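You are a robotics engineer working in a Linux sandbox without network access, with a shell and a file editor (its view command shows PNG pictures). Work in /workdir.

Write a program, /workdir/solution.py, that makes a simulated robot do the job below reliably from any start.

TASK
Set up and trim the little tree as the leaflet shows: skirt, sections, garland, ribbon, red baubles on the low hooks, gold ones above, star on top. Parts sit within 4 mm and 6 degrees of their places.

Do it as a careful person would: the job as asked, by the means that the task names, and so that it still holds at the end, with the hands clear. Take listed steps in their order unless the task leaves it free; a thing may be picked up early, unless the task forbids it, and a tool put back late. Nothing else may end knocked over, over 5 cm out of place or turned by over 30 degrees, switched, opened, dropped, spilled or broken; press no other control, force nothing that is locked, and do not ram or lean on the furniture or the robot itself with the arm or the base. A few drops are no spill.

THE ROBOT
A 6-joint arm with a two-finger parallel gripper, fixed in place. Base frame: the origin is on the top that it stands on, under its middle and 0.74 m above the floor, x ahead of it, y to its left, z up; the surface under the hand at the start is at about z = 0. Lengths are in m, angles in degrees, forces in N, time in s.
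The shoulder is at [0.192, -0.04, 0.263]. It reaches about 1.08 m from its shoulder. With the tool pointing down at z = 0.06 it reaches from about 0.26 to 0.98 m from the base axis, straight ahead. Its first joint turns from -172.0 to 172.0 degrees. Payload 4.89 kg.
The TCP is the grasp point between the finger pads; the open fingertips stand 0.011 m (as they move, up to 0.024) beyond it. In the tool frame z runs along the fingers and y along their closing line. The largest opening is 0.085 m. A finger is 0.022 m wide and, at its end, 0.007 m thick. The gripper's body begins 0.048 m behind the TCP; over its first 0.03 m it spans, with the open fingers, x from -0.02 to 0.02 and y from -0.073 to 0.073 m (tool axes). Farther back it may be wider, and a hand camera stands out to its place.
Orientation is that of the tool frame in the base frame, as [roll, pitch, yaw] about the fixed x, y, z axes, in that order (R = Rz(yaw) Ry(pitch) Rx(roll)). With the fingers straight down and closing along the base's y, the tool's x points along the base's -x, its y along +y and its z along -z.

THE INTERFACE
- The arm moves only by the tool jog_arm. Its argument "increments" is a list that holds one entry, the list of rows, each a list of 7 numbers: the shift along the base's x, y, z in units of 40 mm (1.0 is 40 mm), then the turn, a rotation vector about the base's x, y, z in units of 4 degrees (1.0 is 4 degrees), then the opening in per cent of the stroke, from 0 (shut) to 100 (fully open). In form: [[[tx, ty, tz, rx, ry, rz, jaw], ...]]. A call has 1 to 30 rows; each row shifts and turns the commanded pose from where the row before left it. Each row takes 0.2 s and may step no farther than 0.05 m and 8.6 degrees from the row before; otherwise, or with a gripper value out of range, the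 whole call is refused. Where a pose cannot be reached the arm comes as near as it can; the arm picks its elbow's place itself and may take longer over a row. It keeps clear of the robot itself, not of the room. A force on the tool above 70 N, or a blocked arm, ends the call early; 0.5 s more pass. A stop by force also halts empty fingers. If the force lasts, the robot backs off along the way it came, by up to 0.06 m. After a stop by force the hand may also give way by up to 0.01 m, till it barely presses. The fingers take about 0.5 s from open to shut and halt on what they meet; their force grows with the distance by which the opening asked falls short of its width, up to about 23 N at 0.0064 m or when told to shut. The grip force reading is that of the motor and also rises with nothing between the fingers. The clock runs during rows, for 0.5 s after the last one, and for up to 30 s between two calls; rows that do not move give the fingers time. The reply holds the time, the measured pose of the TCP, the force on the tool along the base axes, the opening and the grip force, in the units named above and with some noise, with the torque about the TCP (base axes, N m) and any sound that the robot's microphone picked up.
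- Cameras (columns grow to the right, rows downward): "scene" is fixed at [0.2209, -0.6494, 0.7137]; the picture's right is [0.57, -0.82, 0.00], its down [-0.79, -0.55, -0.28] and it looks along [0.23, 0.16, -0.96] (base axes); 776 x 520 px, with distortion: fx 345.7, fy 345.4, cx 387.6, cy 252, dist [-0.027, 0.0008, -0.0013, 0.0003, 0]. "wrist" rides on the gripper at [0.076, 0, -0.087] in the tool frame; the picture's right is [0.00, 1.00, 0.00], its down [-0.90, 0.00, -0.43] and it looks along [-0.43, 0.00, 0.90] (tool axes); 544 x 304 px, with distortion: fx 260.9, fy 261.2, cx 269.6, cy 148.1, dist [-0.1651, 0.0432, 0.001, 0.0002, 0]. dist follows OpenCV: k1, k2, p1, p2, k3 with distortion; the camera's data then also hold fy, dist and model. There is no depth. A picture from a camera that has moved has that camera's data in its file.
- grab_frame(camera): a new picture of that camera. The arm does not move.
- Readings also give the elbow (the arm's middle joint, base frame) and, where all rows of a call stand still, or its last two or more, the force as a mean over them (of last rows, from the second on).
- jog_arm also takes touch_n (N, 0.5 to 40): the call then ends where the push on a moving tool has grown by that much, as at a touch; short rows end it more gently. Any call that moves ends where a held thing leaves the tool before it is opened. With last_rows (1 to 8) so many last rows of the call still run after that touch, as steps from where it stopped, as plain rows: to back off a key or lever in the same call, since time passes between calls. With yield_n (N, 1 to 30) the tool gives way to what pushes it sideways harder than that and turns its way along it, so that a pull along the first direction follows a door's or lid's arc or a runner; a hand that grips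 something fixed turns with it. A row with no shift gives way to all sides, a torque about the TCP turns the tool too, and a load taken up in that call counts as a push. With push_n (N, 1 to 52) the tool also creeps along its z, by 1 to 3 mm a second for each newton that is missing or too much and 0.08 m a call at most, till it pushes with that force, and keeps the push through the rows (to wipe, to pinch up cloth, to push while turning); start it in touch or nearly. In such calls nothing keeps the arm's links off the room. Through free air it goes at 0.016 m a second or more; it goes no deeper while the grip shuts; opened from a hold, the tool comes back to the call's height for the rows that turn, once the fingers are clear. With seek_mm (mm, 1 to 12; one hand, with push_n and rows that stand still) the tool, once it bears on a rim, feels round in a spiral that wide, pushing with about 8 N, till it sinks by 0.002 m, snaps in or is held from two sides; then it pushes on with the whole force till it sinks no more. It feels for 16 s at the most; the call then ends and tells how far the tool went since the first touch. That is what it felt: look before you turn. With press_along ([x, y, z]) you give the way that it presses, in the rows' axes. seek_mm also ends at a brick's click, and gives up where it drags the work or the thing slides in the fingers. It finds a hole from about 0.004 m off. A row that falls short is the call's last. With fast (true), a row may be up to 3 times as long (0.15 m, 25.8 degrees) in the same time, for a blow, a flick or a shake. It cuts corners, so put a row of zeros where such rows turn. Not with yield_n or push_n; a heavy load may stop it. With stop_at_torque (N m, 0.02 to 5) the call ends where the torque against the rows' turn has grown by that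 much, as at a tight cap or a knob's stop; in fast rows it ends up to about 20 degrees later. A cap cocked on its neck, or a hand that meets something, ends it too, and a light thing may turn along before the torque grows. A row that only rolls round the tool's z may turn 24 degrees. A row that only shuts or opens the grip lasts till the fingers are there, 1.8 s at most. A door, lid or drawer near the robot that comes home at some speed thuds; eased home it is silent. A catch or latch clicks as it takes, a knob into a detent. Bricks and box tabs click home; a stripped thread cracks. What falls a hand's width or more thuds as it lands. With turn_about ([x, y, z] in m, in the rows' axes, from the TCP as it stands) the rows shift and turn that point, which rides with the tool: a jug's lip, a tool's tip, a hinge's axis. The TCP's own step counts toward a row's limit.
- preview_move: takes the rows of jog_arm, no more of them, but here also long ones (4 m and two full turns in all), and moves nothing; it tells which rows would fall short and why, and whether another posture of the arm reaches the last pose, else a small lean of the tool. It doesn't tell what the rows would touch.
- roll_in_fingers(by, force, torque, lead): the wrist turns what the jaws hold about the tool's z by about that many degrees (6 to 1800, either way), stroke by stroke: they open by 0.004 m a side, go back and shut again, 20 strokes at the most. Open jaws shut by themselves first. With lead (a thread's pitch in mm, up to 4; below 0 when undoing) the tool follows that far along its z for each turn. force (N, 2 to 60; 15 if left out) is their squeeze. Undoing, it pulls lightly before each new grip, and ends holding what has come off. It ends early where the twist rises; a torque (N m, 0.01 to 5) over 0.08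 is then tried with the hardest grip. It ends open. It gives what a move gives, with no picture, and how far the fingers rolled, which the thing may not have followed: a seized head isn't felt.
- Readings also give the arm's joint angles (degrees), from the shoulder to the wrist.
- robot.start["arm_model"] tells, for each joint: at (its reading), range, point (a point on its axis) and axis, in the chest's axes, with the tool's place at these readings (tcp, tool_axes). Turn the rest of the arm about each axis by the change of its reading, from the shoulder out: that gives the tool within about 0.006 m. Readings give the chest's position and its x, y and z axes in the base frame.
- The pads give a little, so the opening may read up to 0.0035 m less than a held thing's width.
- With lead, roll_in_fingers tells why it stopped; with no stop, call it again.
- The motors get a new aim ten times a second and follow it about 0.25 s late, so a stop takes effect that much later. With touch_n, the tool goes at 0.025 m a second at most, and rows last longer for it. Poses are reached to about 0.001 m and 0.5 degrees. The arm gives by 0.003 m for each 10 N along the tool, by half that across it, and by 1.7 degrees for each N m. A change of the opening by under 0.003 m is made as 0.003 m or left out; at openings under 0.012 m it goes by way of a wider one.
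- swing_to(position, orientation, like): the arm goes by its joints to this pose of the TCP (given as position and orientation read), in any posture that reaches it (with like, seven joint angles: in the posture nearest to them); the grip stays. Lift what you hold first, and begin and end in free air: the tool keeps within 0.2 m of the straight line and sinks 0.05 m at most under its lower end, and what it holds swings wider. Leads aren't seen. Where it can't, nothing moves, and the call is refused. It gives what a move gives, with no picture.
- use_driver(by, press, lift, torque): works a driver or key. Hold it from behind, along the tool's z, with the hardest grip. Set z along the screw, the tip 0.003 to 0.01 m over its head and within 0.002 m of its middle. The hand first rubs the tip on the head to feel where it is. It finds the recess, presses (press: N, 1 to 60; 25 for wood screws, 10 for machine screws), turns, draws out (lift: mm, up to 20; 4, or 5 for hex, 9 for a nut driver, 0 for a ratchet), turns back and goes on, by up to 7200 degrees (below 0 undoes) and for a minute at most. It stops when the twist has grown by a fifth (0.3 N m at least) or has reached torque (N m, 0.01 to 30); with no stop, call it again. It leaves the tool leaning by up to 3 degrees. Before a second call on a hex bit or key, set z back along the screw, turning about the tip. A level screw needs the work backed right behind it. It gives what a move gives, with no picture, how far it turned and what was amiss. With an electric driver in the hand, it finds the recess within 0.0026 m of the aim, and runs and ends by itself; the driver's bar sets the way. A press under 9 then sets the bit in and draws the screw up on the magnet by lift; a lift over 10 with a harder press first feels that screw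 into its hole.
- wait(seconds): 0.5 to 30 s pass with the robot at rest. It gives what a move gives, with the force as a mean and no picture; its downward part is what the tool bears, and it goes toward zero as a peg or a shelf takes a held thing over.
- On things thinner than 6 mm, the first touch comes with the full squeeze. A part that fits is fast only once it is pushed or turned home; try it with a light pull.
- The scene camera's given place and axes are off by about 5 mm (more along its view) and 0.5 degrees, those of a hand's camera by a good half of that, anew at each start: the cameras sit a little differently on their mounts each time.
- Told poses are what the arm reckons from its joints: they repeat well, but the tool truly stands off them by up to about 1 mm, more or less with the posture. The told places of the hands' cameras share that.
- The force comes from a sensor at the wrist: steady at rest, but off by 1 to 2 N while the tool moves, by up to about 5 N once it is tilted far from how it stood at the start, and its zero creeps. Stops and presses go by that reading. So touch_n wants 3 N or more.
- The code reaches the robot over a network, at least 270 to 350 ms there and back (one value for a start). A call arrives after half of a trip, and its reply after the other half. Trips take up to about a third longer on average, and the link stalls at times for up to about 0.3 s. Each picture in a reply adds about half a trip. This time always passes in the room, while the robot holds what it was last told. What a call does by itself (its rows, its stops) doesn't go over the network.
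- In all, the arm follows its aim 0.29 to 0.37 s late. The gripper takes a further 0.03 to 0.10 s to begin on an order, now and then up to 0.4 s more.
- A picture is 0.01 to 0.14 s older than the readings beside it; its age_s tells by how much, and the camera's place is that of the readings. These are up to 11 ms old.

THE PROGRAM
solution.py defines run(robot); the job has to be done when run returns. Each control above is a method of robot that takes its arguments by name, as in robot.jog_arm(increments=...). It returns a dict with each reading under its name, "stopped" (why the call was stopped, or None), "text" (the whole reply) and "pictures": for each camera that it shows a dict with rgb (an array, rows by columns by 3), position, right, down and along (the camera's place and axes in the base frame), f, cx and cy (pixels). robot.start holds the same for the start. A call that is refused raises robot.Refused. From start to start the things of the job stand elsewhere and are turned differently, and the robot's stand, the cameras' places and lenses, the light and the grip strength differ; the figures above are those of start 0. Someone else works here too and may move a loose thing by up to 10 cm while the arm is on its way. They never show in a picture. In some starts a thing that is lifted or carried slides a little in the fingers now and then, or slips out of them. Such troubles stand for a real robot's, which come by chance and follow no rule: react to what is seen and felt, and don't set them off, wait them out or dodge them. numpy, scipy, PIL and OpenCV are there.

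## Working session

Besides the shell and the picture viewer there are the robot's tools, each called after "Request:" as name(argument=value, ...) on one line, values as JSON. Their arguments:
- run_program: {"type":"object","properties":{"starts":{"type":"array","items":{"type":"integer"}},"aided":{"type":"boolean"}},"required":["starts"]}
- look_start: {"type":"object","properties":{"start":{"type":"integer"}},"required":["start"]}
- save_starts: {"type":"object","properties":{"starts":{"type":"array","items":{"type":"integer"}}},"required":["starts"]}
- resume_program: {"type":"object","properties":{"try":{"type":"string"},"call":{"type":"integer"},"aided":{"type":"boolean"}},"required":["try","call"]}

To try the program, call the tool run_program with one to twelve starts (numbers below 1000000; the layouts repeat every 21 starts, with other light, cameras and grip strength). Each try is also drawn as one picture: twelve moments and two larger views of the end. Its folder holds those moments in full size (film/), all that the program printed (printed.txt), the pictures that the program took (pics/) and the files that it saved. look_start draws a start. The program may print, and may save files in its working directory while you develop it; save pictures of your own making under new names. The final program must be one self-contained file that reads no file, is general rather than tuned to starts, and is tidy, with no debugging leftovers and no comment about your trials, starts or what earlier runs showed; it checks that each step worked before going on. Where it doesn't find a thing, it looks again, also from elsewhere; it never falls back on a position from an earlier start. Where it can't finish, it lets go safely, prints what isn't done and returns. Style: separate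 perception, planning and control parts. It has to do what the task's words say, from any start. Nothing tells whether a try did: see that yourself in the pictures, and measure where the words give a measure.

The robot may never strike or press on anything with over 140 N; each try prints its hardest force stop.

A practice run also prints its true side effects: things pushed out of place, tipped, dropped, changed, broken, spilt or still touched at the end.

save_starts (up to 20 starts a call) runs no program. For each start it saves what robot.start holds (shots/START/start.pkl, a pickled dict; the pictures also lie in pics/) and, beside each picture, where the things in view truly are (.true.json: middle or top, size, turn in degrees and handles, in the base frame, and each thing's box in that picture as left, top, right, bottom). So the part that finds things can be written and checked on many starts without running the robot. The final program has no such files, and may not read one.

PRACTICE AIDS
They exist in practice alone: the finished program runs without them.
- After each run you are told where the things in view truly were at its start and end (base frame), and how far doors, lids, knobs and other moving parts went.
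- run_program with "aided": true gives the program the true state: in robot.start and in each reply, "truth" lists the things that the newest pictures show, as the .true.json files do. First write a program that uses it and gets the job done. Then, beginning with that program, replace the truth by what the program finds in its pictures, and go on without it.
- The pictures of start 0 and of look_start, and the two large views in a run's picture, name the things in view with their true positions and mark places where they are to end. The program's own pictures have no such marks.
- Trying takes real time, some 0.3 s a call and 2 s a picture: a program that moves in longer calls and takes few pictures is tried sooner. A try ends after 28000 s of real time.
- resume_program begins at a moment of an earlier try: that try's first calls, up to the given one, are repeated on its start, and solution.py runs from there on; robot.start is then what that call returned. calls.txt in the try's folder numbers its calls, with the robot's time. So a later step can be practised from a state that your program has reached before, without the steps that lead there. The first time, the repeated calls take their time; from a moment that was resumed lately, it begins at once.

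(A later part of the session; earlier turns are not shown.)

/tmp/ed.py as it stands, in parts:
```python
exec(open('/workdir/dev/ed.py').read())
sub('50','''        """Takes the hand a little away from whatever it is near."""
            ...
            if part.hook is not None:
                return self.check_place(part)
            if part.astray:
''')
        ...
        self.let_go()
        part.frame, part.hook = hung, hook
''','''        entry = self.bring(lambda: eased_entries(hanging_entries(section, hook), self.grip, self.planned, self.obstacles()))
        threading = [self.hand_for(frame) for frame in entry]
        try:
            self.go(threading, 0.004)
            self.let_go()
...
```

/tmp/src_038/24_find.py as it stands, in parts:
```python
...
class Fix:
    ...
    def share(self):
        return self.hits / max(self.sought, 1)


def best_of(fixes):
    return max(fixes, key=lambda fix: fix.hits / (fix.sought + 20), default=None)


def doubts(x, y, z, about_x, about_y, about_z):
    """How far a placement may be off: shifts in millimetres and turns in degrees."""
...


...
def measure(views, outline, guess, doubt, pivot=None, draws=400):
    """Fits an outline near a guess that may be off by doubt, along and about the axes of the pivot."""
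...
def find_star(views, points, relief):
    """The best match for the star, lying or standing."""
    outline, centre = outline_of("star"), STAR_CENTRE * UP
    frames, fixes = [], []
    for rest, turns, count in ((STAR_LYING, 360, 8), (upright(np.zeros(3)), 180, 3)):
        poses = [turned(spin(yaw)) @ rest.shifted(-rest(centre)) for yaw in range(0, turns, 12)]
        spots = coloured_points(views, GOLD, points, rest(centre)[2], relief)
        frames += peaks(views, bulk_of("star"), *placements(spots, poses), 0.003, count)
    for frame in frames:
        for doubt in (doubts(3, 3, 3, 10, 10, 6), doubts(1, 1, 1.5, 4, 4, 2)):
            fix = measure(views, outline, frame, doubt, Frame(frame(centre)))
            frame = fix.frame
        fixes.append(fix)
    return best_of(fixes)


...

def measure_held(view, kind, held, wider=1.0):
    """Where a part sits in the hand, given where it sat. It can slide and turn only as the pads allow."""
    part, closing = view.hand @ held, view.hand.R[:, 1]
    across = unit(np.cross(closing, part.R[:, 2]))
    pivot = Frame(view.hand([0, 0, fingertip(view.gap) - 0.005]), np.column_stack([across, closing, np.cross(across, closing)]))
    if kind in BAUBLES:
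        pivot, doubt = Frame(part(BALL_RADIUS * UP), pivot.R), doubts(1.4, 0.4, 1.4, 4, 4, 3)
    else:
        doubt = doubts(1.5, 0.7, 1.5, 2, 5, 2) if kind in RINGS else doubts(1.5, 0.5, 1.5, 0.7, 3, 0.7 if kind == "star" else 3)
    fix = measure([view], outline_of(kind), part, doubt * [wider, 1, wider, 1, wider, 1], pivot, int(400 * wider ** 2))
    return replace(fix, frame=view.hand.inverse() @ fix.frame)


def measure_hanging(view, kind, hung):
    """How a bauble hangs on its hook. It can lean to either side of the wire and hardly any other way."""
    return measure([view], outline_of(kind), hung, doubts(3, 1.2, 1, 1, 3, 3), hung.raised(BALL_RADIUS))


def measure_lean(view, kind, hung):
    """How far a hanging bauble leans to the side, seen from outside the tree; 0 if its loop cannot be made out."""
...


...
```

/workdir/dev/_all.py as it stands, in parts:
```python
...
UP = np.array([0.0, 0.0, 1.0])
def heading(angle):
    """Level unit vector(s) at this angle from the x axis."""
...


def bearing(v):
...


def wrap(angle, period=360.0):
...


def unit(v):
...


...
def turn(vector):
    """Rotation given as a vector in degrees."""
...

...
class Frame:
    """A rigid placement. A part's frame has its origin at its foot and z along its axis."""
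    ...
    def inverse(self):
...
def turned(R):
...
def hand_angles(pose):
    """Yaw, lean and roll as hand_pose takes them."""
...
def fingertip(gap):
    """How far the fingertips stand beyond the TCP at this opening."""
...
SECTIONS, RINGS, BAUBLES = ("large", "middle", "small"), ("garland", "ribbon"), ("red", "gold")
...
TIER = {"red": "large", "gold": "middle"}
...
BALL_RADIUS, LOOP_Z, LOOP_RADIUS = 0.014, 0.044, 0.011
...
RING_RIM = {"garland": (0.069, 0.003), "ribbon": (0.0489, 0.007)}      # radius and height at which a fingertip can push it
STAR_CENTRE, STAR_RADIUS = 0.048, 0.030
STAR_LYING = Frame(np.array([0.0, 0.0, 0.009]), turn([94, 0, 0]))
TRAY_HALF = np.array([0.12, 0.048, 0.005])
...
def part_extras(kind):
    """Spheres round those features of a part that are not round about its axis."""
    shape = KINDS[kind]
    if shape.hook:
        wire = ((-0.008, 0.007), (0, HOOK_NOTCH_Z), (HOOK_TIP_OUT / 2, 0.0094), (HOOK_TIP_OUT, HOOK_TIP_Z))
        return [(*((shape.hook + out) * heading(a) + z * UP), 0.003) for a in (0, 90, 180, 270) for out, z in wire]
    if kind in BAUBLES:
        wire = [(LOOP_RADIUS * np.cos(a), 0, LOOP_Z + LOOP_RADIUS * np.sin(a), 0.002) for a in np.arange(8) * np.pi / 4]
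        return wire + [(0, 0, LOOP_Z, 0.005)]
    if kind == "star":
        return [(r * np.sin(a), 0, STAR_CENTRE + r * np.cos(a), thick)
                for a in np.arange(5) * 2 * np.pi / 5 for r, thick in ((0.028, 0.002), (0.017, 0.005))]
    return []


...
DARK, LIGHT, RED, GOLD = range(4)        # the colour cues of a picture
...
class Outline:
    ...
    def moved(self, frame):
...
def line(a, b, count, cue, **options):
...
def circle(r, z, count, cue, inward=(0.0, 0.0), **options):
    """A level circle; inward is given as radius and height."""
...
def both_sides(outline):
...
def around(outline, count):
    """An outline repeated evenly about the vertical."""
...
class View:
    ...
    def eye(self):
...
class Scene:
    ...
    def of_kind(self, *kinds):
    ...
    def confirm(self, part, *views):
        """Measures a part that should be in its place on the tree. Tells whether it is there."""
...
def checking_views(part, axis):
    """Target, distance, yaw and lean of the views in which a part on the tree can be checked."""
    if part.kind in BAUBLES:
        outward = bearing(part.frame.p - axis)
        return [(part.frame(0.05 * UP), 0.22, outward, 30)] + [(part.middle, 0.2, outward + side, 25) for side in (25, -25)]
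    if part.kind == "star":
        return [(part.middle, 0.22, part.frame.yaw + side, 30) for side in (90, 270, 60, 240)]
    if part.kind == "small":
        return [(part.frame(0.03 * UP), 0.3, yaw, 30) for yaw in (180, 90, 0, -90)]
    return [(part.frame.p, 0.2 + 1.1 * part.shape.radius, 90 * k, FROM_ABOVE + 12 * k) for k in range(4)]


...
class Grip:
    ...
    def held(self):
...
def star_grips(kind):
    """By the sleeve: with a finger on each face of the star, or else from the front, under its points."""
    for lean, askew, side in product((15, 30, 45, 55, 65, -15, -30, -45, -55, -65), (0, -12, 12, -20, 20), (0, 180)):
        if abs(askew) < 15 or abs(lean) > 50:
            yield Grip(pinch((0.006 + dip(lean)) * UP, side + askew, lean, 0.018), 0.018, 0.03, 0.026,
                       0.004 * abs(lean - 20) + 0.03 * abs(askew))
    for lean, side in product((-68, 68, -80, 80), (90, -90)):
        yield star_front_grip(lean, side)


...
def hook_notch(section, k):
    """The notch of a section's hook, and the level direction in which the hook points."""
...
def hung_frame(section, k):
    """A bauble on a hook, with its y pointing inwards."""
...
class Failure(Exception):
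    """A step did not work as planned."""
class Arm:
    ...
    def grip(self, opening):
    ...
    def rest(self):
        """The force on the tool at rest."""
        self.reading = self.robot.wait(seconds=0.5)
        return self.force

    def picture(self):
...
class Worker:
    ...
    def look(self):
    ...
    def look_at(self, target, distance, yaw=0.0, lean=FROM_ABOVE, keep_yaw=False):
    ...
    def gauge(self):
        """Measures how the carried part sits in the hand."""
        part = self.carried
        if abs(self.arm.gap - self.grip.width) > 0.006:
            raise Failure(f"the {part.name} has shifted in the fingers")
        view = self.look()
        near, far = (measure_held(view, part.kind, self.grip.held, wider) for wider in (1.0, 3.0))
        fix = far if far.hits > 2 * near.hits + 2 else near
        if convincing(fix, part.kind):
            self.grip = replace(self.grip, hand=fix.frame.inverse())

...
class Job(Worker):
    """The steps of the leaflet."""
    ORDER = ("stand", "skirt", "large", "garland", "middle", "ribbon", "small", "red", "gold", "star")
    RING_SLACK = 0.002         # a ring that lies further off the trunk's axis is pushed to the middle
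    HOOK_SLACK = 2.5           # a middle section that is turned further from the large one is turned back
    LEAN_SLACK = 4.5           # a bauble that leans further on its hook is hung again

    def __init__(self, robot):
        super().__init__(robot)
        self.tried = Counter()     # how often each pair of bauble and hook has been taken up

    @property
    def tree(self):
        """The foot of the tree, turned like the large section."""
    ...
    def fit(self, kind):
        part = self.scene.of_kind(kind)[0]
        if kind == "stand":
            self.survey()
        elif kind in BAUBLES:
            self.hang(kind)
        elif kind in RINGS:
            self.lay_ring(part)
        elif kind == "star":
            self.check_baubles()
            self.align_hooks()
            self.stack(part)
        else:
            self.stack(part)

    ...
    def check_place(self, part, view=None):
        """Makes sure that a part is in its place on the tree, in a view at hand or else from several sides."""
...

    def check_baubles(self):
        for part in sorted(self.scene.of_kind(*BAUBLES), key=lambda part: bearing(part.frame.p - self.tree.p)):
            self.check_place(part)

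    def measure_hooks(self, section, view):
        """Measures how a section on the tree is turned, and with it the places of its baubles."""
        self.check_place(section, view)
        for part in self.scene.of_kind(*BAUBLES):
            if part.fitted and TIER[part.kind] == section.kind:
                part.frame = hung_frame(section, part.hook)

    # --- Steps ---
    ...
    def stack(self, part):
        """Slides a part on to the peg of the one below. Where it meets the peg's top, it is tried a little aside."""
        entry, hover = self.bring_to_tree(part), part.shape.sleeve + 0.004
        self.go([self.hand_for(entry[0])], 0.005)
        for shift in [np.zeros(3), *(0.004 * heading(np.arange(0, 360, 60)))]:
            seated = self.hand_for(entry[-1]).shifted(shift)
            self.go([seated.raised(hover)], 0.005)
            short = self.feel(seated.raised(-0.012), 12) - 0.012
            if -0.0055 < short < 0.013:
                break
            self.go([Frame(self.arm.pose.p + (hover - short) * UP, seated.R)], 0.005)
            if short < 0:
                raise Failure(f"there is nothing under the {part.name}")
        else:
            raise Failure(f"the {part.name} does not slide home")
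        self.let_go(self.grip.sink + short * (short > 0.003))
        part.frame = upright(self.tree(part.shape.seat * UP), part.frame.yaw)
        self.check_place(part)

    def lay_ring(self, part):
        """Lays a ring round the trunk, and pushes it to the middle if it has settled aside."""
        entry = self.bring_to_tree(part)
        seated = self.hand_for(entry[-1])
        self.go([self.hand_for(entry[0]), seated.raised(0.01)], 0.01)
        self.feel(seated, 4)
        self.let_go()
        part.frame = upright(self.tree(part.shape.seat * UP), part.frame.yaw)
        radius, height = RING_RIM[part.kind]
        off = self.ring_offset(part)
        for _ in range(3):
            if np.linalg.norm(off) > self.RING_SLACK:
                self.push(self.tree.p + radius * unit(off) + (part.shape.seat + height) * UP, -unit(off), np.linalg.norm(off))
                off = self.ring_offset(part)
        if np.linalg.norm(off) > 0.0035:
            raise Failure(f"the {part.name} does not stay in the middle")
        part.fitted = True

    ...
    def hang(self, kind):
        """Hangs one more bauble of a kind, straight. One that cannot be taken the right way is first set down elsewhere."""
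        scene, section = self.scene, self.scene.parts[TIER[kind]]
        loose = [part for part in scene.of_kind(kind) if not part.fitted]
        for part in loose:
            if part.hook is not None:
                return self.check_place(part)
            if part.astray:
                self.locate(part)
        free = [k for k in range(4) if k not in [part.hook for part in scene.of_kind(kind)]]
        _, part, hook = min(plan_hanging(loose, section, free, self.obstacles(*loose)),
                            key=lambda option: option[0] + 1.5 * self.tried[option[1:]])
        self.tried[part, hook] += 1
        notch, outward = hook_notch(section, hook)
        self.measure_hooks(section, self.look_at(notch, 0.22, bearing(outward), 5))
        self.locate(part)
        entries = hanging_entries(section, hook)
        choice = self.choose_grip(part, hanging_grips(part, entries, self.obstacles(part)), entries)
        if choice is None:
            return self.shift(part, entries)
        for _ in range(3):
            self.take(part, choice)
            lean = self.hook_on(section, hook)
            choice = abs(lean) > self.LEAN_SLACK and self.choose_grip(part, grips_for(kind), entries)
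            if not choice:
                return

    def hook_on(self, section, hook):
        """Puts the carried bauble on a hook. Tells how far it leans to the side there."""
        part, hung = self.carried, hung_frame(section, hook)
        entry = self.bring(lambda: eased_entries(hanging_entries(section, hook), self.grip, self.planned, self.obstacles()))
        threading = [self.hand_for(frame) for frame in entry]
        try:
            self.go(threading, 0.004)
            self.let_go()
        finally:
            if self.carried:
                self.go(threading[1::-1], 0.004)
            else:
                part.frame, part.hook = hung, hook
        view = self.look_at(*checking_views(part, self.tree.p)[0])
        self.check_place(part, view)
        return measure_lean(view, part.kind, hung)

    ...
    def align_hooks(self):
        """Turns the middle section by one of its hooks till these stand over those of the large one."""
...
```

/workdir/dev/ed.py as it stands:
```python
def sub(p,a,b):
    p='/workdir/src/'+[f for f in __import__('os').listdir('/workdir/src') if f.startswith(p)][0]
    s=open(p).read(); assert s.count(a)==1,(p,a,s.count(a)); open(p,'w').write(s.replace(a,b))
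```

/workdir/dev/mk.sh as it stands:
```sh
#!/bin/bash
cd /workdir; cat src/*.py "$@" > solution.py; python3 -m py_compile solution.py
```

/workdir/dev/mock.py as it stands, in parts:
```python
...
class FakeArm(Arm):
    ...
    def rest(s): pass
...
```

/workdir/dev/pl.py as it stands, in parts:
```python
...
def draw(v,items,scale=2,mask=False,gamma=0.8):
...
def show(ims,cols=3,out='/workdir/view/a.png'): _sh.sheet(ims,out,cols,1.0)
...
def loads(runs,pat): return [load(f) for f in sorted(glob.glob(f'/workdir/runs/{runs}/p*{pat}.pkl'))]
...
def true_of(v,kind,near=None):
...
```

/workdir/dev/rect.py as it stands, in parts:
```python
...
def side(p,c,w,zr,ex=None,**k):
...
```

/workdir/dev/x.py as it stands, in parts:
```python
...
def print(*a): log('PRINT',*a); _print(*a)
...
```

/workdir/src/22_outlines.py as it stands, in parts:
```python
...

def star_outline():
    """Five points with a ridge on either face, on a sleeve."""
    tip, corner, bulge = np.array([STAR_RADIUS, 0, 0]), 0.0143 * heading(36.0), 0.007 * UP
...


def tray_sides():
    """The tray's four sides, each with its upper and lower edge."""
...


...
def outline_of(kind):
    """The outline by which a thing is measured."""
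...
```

```bash
cd /workdir && cat > /tmp/e3.py <<'EOF'
exec(open('/workdir/dev/ed.py').read())
sub('10','''STAR_CENTRE, STAR_RADIUS = 0.048, 0.030
''','''STAR_FACE = Frame(0.048 * UP, turn([0, -90, 0]) @ turn([90, 0, 0]))        # at its centre, with x along the top point
STAR_FACET = np.array([0.030 * heading(0.0), 0.0143 * heading(36.0), 0.007 * UP])      # tip, inner corner and bulge, in that frame
SLEEVE_RADIUS, SLEEVE_LENGTH = 0.0088, 0.022
''')
sub('10','''        return [(r * np.sin(a), 0, STAR_CENTRE + r * np.cos(a), thick)
                for a in np.arange(5) * 2 * np.pi / 5 for r, thick in ((0.028, 0.002), (0.017, 0.005))]
''','''        return [(*STAR_FACE(r * heading(a)), thick) for a in range(0, 360, 72) for r, thick in ((0.028, 0.002), (0.017, 0.005))]
''')
s=open('/workdir/src/22_outlines.py').read()
a=s.index('def star_outline'); b=s.index('def tray_sides')
s=s[:a]+'''def whole_star(facet):
    """The outline of one of the star's facets, repeated on both faces of its five points."""
    return around(facet + facet.moved(turned(turn([180, 0, 0]))), 5).moved(STAR_FACE)


def star_outline():
    """Five points with a ridge on either face, on a sleeve."""
    tip, corner, bulge = STAR_FACET
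    facet = line(tip, corner, 4, GOLD, inward=-tip, blunt=0.45) + line(tip, bulge, 4, GOLD, inward=-tip, blunt=0.85)
    sleeve = both_sides(line(0.002 * UP, 0.021 * UP, 5, GOLD, radius=0.009)) + circle(0.009, 0.0, 16, GOLD, (-1, 1), blunt=0.707)
    return whole_star(facet) + sleeve


def inside_star(points):
    x, y, z = np.moveaxis(STAR_FACE.inverse()(points), -1, 0)
    folded = np.hypot(x, y)[..., None] * heading(np.abs(wrap(np.degrees(np.arctan2(y, x)), 72))) + np.abs(z)[..., None] * UP
    sleeve = np.interp(points[..., 2], (0, SLEEVE_LENGTH, 0.036), (SLEEVE_RADIUS, SLEEVE_RADIUS, 0.004), 0, 0)
    return (folded @ np.linalg.solve(STAR_FACET, np.ones(3)) < 0.97) | (np.linalg.norm(points[..., :2], axis=-1) < 0.97 * sleeve)


def close_star_outline(eye):
    """The star as seen from close by, from this point in its frame: also the folds, which may be light on either side."""
    tip, corner, bulge = STAR_FACET
    facet = line(tip, corner, 4, LIGHT) + line(tip, bulge, 5, LIGHT) + line(corner, bulge, 2, LIGHT) + line(corner, -bulge, 1, LIGHT)
    folds = whole_star(facet) + circle(SLEEVE_RADIUS, 0.0, 24, LIGHT) + circle(SLEEVE_RADIUS, SLEEVE_LENGTH, 24, LIGHT)
    outline = both_sides(folds) + star_outline()
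    rays = outline.points[:, None] + unit(eye - outline.points)[:, None] * np.arange(0.001, 0.06, 0.001)[:, None]
    return outline[~inside_star(rays).any(1) | (outline.radius > 0)]


'''+s[b:]
open('/workdir/src/22_outlines.py','w').write(s)
sub('24','outline_of("star"), STAR_CENTRE * UP','outline_of("star"), STAR_FACE.p')
s=open('/workdir/src/24_find.py').read()
a=s.index('def measure_held'); b=s.index('def measure_hanging')
s=s[:a]+'''def fit_held(view, kind, held, wider):
    """Fits a part in the hand near where it sat. It can slide and turn only as the pads allow."""
    part, closing, outline = view.hand @ held, view.hand.R[:, 1], outline_of(kind)
    across = unit(np.cross(closing, part.R[:, 2]))
    pivot = Frame(view.hand([0, 0, fingertip(view.gap) - 0.005]), np.column_stack([across, closing, np.cross(across, closing)]))
    if kind in BAUBLES:
        pivot, doubt = Frame(part(BALL_RADIUS * UP), pivot.R), doubts(1.4, 0.4, 1.4, 4, 4, 3)
    elif kind == "star":
        outline, doubt = close_star_outline(part.inverse()(view.eye.p)), doubts(1, 0.5, 1.5, 0.7, 4, 1.5)
    else:
        doubt = doubts(1.5, 0.7, 1.5, 2, 5, 2) if kind in RINGS else doubts(1.5, 0.5, 1.5, 0.7, 3, 3)
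    fix = measure([view], outline, part, doubt * [wider, 1, wider, 1, wider, 1], pivot, int(400 * wider ** 2))
    return replace(fix, frame=view.hand.inverse() @ fix.frame)


def measure_held(view, kind, held):
    """Where a part sits in the hand, given where it sat. A large slide or swing counts only if it fits clearly better."""
    near, far = (fit_held(view, kind, held, wider) for wider in (1.0, 3.0))
    if kind == "star":
        far = fit_held(view, kind, far.frame, 0.6)
        return far if far.merit > 1.17 * near.merit else near
    return far if far.hits > 2 * near.hits + 2 else near


'''+s[b:]
open('/workdir/src/24_find.py','w').write(s)
sub('24','''        return self.hits / max(self.sought, 1)

''','''        return self.hits / max(self.sought, 1)

    @property
    def merit(self):
        """Like the share, but a fix that rests on few points counts for less."""
        return self.hits / (self.sought + 20)

''')
sub('24','key=lambda fix: fix.hits / (fix.sought + 20)','key=lambda fix: fix.merit')
sub('50','''        view = self.look()
        near, far = (measure_held(view, part.kind, self.grip.held, wider) for wider in (1.0, 3.0))
        fix = far if far.hits > 2 * near.hits + 2 else near
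''','''        fix = measure_held(self.look(), part.kind, self.grip.held)
''')
sub('35','''                       0.004 * abs(lean - 20) + 0.03 * abs(askew))''','''                       0.004 * abs(lean - 20) + 0.03 * abs(askew) + 0.3 * (-50 < lean < -20))''')
sub('35','''    """By the sleeve: with a finger on each face of the star, or else from the front, under its points."""''',
'''    """By the sleeve: with a finger on each face of the star, or else from the front, under its points.

    Those in which the camera looks down the star's axis cost more.
    """''')
sub('55','''            self.check_baubles()
            self.align_hooks()
''','''            self.align_hooks()
            self.check_baubles()
''')
sub('55','''    def check_baubles(self):
        for part in sorted(self.scene.of_kind(*BAUBLES), key=lambda part: bearing(part.frame.p - self.tree.p)):
            self.check_place(part)

    def measure_hooks(self, section, view):
        """Measures how a section on the tree is turned, and with it the places of its baubles."""
        self.check_place(section, view)
        for part in self.scene.of_kind(*BAUBLES):
            if part.fitted and TIER[part.kind] == section.kind:
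                part.frame = hung_frame(section, part.hook)
''','''    def check_bauble(self, part):
        """Makes sure that a bauble hangs on its hook, which may have turned with its section. Tells how far it leans."""
        section = self.scene.parts[TIER[part.kind]]
        view = self.look_at(*checking_views(part, self.tree.p)[0])
        part.fitted = self.scene.confirm(part, view)
        if not part.fitted:
            self.measure_hooks(section, self.look_at_hook(section, part.hook))
            view = self.look_at(*checking_views(part, self.tree.p)[0])
            self.check_place(part, view)
        return measure_lean(view, part.kind, hung_frame(section, part.hook))

    def check_baubles(self):
        for part in sorted(self.scene.of_kind(*BAUBLES), key=lambda part: bearing(part.frame.p - self.tree.p)):
            self.check_bauble(part)

    def look_at_hook(self, section, hook):
        notch, outward = hook_notch(section, hook)
        return self.look_at(notch, 0.22, bearing(outward), 5)

    def measure_hooks(self, section, view):
        """Measures how a section on the tree is turned, and with it the places of its baubles."""
        self.check_place(section, view)
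        for part in self.scene.of_kind(*BAUBLES):
            if part.hook is not None and TIER[part.kind] == section.kind:
                part.frame = hung_frame(section, part.hook)
''')
sub('55','''                return self.check_place(part)
            if part.astray:''','''                return self.check_bauble(part)
            if part.astray:''')
sub('55','''        notch, outward = hook_notch(section, hook)
        self.measure_hooks(section, self.look_at(notch, 0.22, bearing(outward), 5))
''','''        self.measure_hooks(section, self.look_at_hook(section, hook))
''')
sub('55','''            lean = self.hook_on(section, hook)
            choice = abs(lean) > self.LEAN_SLACK and''','''            self.hook_on(section, hook)
            choice = abs(self.check_bauble(part)) > self.LEAN_SLACK and''')
sub('55','''        """Puts the carried bauble on a hook. Tells how far it leans to the side there."""
        part, hung = self.carried, hung_frame(section, hook)
''','''        """Puts the carried bauble on a hook."""
        part = self.carried
''')
sub('55','''                part.frame, part.hook = hung, hook
        view = self.look_at(*checking_views(part, self.tree.p)[0])
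        self.check_place(part, view)
        return measure_lean(view, part.kind, hung)
''','''                part.frame, part.hook = hung_frame(section, hook), hook
''')
sub('55','''        for shift in [np.zeros(3), *(0.004 * heading(np.arange(0, 360, 60)))]:''','''        for shift in [*np.zeros((2, 3)), *(0.004 * heading(np.arange(0, 360, 60)))]:''')
sub('55','''                raise Failure(f"there is nothing under the {part.name}")
''','''                raise Failure(f"there is nothing under the {part.name}")
            self.gauge()
''')
sub('55','''Where it meets the peg's top, it is tried a little aside."""''','''Where it meets the peg's top, it is measured anew and tried aside."""''')
EOF
python3 /tmp/e3.py; grep -n "STAR_CENTRE\|STAR_RADIUS" src/*.py; dev/mk.sh && cat > /tmp/s5.py <<'EOF'
exec(open('/workdir/dev/pl.py').read())
V=[v for v in loads('0[23]*','star_*gauge') if v.carried=='star' and true_of(v,'star')[1]]
for v in V:
    t=true_of(v,'star')[1]; f=measure_held(v,'star',v.held); F=v.hand@f.frame
    e=1000*(F(0.039*UP)-t['centre'])
    if np.abs(e).max()>2.5 or abs(F.tilt-t['tilt'])>2 or t['tilt']>3 or abs(wrap(F.yaw-t['yaw'],180))>2 or f.share<0.15: print(v.run,v.name,np.round(hand_angles(v.held.inverse())),'%.2f'%f.share,np.round(e),'%.1f/%d y%.1f'%(F.tilt,t['tilt'],wrap(F.yaw-t['yaw'],180)))
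print(len(V))
EOF
python3 /tmp/s5.py
```

```text
023_start28 p092_star_bring_gauge [ 91. -70.  -1.] 0.30 [-1. -0. -1.] 18.2/17 y-0.4
023_start32 p095_star_take_gauge [ -0. -15.   0.] 0.14 [ 0. -1.  1.] 0.5/1 y-0.3
023_start36 p094_star_bring_gauge [ 13. -61.  -1.] 0.14 [ 1. -0.  0.] 4.2/4 y-0.1
024_start27 p300_star_take_gauge [ -0. -15.   0.] 0.13 [-0. -0. -0.] 0.6/0 y-0.5
025_start19 p125_star_bring_gauge [  0. -47.  -1.] 0.12 [ 1.  1. -0.] 1.6/1 y8.1
025_start26 p109_star_bring_gauge [ -0. -30.  -0.] 0.26 [ 0.  0. -1.] 2.0/0 y-0.3
025_start27 p119_star_take_gauge [ -0. -15.   0.] 0.14 [-0. -1.  0.] 1.0/1 y-0.3
029_start38 p144_star_take_gauge [90. 80. -0.] 0.24 [ 1.  1. -2.] 95.2/95 y1.0
029_start38 p145_star_bring_gauge [86. 81. -4.] 0.31 [-1. -0.  1.] 0.4/1 y-6.9
032_start39 p128_star_take_gauge [180.  30.  -0.] 0.12 [-2.  6. -1.] 16.5/1 y-0.7
032_start40 p162_star_take_gauge [90. 68. -0.] 0.27 [ 0. -0. -1.] 94.8/95 y-0.8
033_start46 p103_star_take_gauge [180.  15.   0.] 0.20 [-2. -2. -0.] 2.9/0 y0.9
033_start48 p124_star_take_gauge [ -0. -15.   0.] 0.11 [-0. -0. -0.] 0.6/0 y-0.4
038_start51 p102_star_bring_gauge [ 93. -68.  -3.] 0.13 [-4. -2.  2.] 13.7/19 y8.8
038_start51 p201_star_take_gauge [-90. -80.  -0.] 0.29 [ 2.  1. -2.] 95.1/95 y-1.1
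038_start55 p131_star_bring_gauge [-20.  58.  -1.] 0.26 [-2. -2. -0.] 1.6/2 y-2.2
70
```

```bash
cd /workdir && cat > /tmp/s6.py <<'EOF'
exec(open('/workdir/dev/pl.py').read())
ims=[]
for r,p in (('032_start39','128*'),('038_start51','102*'),('025_start19','125*')):
    v=loads(r,p)[0]
    n=fit_held(v,'star',v.held,1); f=fit_held(v,'star',v.held,3); g=fit_held(v,'star',f.frame,0.6)
    t=true_of(v,'star')[1]
    print(r,'prior y%.1f'%wrap((v.hand@v.held).yaw-t['yaw'],180),[(round(x.hits,1),x.sought,round(x.merit,3),round((v.hand@x.frame).tilt,1),round(wrap((v.hand@x.frame).yaw-t['yaw'],180),1)) for x in (n,f,g)])
    for x in (n,g):
        F=v.hand@x.frame
        im=draw(v,[(close_star_outline(F.inverse()(v.eye.p)),F)],3)
        y0=330 if r=='032_start39' else 120
        ims.append(im[y0:y0+580,810-250:810+250])
show(ims[0::2]+ims[1::2],3)
EOF
python3 /tmp/s6.py
```

```text
032_start39 prior y1.3 [(np.float64(14.9), np.float64(163.0), np.float64(0.081), 5.9, 0.6), (np.float64(18.9), np.float64(155.0), np.float64(0.108), 16.3, 0.1), (np.float64(18.5), np.float64(152.0), np.float64(0.107), 16.5, -0.7)]
038_start51 prior y8.1 [(np.float64(25.9), np.float64(203.0), np.float64(0.116), 13.7, 8.8), (np.float64(28.9), np.float64(205.0), np.float64(0.128), 20.2, 8.5), (np.float64(28.5), np.float64(205.0), np.float64(0.127), 20.2, 8.0)]
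025_start19 prior y8.3 [(np.float64(16.6), np.float64(139.0), np.float64(0.105), 1.6, 8.1), (np.float64(17.2), np.float64(136.0), np.float64(0.11), 2.5, 7.4), (np.float64(15.9), np.float64(144.0), np.float64(0.097), 2.2, 6.0)]
```

View /workdir/view/a.png

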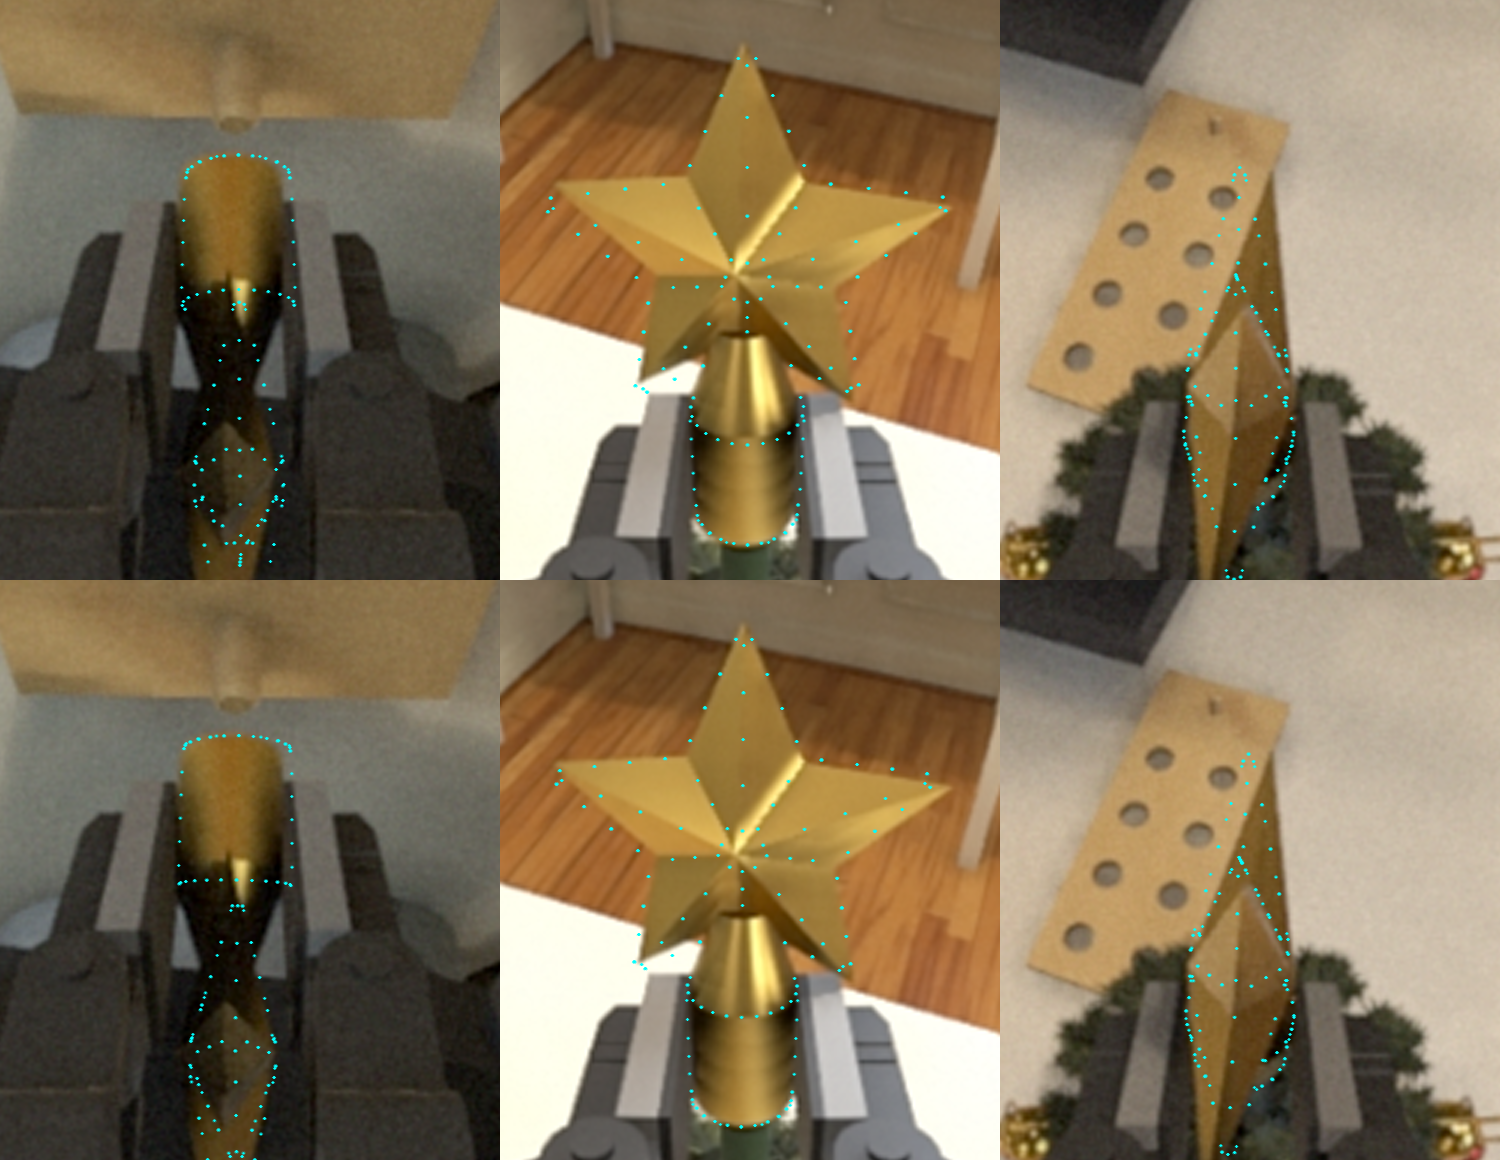

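```bash
cd /workdir && cat > /tmp/e4.py <<'EOF'
exec(open('/workdir/dev/ed.py').read())
sub('24','doubts(1, 0.5, 1.5, 0.7, 4, 1.5)','doubts(1, 0.5, 1.5, 0.7, 4, 2 * wider)')
sub('24','''        far = fit_held(view, kind, far.frame, 0.6)
        return far if far.merit > 1.17 * near.merit else near''','''        near, far = (fit_held(view, kind, fix.frame, 0.7) for fix in (near, far))
        return far if far.merit > max(1.17 * near.merit, 0.13) else near''')
EOF
python3 /tmp/e4.py; dev/mk.sh; python3 /tmp/s5.py
```

```text
023_start28 p092_star_bring_gauge [ 91. -70.  -1.] 0.31 [-1. -0. -1.] 18.2/17 y-1.0
023_start32 p095_star_take_gauge [ -0. -15.   0.] 0.14 [ 0. -1.  1.] 0.4/1 y-0.3
023_start36 p094_star_bring_gauge [ 13. -61.  -1.] 0.16 [1. 0. 0.] 4.4/4 y0.5
024_start27 p300_star_take_gauge [ -0. -15.   0.] 0.13 [-0. -0. -0.] 0.6/0 y-0.5
025_start27 p119_star_take_gauge [ -0. -15.   0.] 0.14 [-0. -1.  0.] 1.1/1 y-0.3
029_start38 p144_star_take_gauge [90. 80. -0.] 0.25 [ 0.  1. -2.] 95.3/95 y0.9
029_start38 p145_star_bring_gauge [86. 81. -4.] 0.31 [-1. -0.  1.] 0.5/1 y-5.0
032_start40 p162_star_take_gauge [90. 68. -0.] 0.27 [ 0. -0. -1.] 94.9/95 y-0.5
033_start46 p103_star_take_gauge [180.  15.   0.] 0.22 [-2. -2. -0.] 3.1/0 y1.7
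033_start48 p124_star_take_gauge [ -0. -15.   0.] 0.13 [-0. -0. -0.] 0.6/0 y-0.4
038_start51 p102_star_bring_gauge [ 93. -68.  -3.] 0.22 [-0.  0. -1.] 19.2/19 y0.5
038_start51 p201_star_take_gauge [-90. -80.  -0.] 0.30 [ 2.  1. -2.] 95.5/95 y-0.8
038_start55 p131_star_bring_gauge [-20.  58.  -1.] 0.26 [-2. -2. -0.] 1.5/2 y-2.2
70
```

```bash
cd /workdir && cat > /tmp/e5.py <<'EOF'
exec(open('/workdir/dev/ed.py').read())
sub('30','''        return [(part.middle, 0.22, part.frame.yaw + side, 30) for side in (90, 270, 60, 240)]''',
'''        return [(part.middle, 0.18, part.frame.yaw + side, lean) for side, lean in ((0, 10), (180, 10), (90, 30), (270, 30))]''')
sub('55','''            self.align_hooks()
            self.check_baubles()
            self.stack(part)
''','''            self.align_hooks()
            self.check_baubles()
            self.crown(part)
''')
sub('55','''    def lay_ring(self, part):''','''    def crown(self, star):
        """Sets the star on top, in line with the hooks."""
        for _ in range(3):
            self.stack(star)
            if abs(wrap(star.frame.yaw - self.tree.yaw, 90)) < self.ANGLE_SLACK:
                return

    def lay_ring(self, part):''')
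sub('55','''    LEAN_SLACK = 4.5           # a bauble that leans further on its hook is hung again''','''    ANGLE_SLACK = 4.5          # a bauble that leans further, or a star that is turned further, is put on again''')
sub('55','self.LEAN_SLACK','self.ANGLE_SLACK')
sub('40','''    @property
    def force(self):
        return np.array(self.reading["wrist_force"], float)

''','')
sub('40','''        """The force on the tool at rest."""
        self.reading = self.robot.wait(seconds=0.5)
        return self.force
''','''        """Lets the arm come to rest."""
        self.reading = self.robot.wait(seconds=0.5)
''')
EOF
python3 /tmp/e5.py; dev/mk.sh dev/x.py; cat dev/mock.py | head -30
```

```text
"""kinematic mock: can fallen trinkets be recovered?  usage: mock.py kind seed n"""
exec(open('/workdir/dev/lib.py').read())
import sys,time
class FakeRobot:
    start=dict(position=[0.3,-0.3,0.4],orientation=[180,0,90],finger_gap=0.0,wrist_force=[0,0,0])
class FakeArm(Arm):
    def __init__(s): s._pose=hand_pose([0.35,-0.25,0.3],0); s.aim=s._pose; s.opening=0; s._gap=0
    pose=property(lambda s:s._pose); gap=property(lambda s:s._gap)
    def can_follow(s,*a): return True
    def jog(s,poses,**o): s._pose=s.aim=poses[-1]; return True
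    def follow(s,way,*a): return s.jog(way)
    def grip(s,o): s.opening=o; s._gap=o
    def rest(s): pass
class Mock(Job):
    def __init__(s):
        Job.__init__(s,FakeRobot); s.arm=FakeArm(); s.notes=[]
    def check_hold(s): pass
    def gauge(s): pass
    def locate(s,p): p.astray=False
    def look_at(s,*a): return None
    def measure_hooks(s,*a): pass
    def check_place(s,p,v=None): p.fitted=True
    def close_on(s,part,grip): s.arm.jog([part.frame@grip.hand]); s.arm._gap=grip.width; return 0.0
    def feel(s,pose,*a): s.arm.jog([pose]); return 0.012*(s.carried is not None and s.carried.kind=='star' and pose.p[2]>0.2)
    def shift(s,part,entries):
        Job.shift(s,part,entries); part.frame=part.frame.raised(0.008); s.notes.append('shift(%.0f)'%part.frame.tilt)
measure_lean=lambda *a:0.0
YAWS={0:50,4:70,6:10,7:0,9:10,13:20,14:10,19:20}
def setup(i,kind,rng):
    P,tray=layout(i); j=Mock(); sc=j.scene; sc.tray=tray; sc.leaflet=upright([0.11,-0.8,0],0.0)
```

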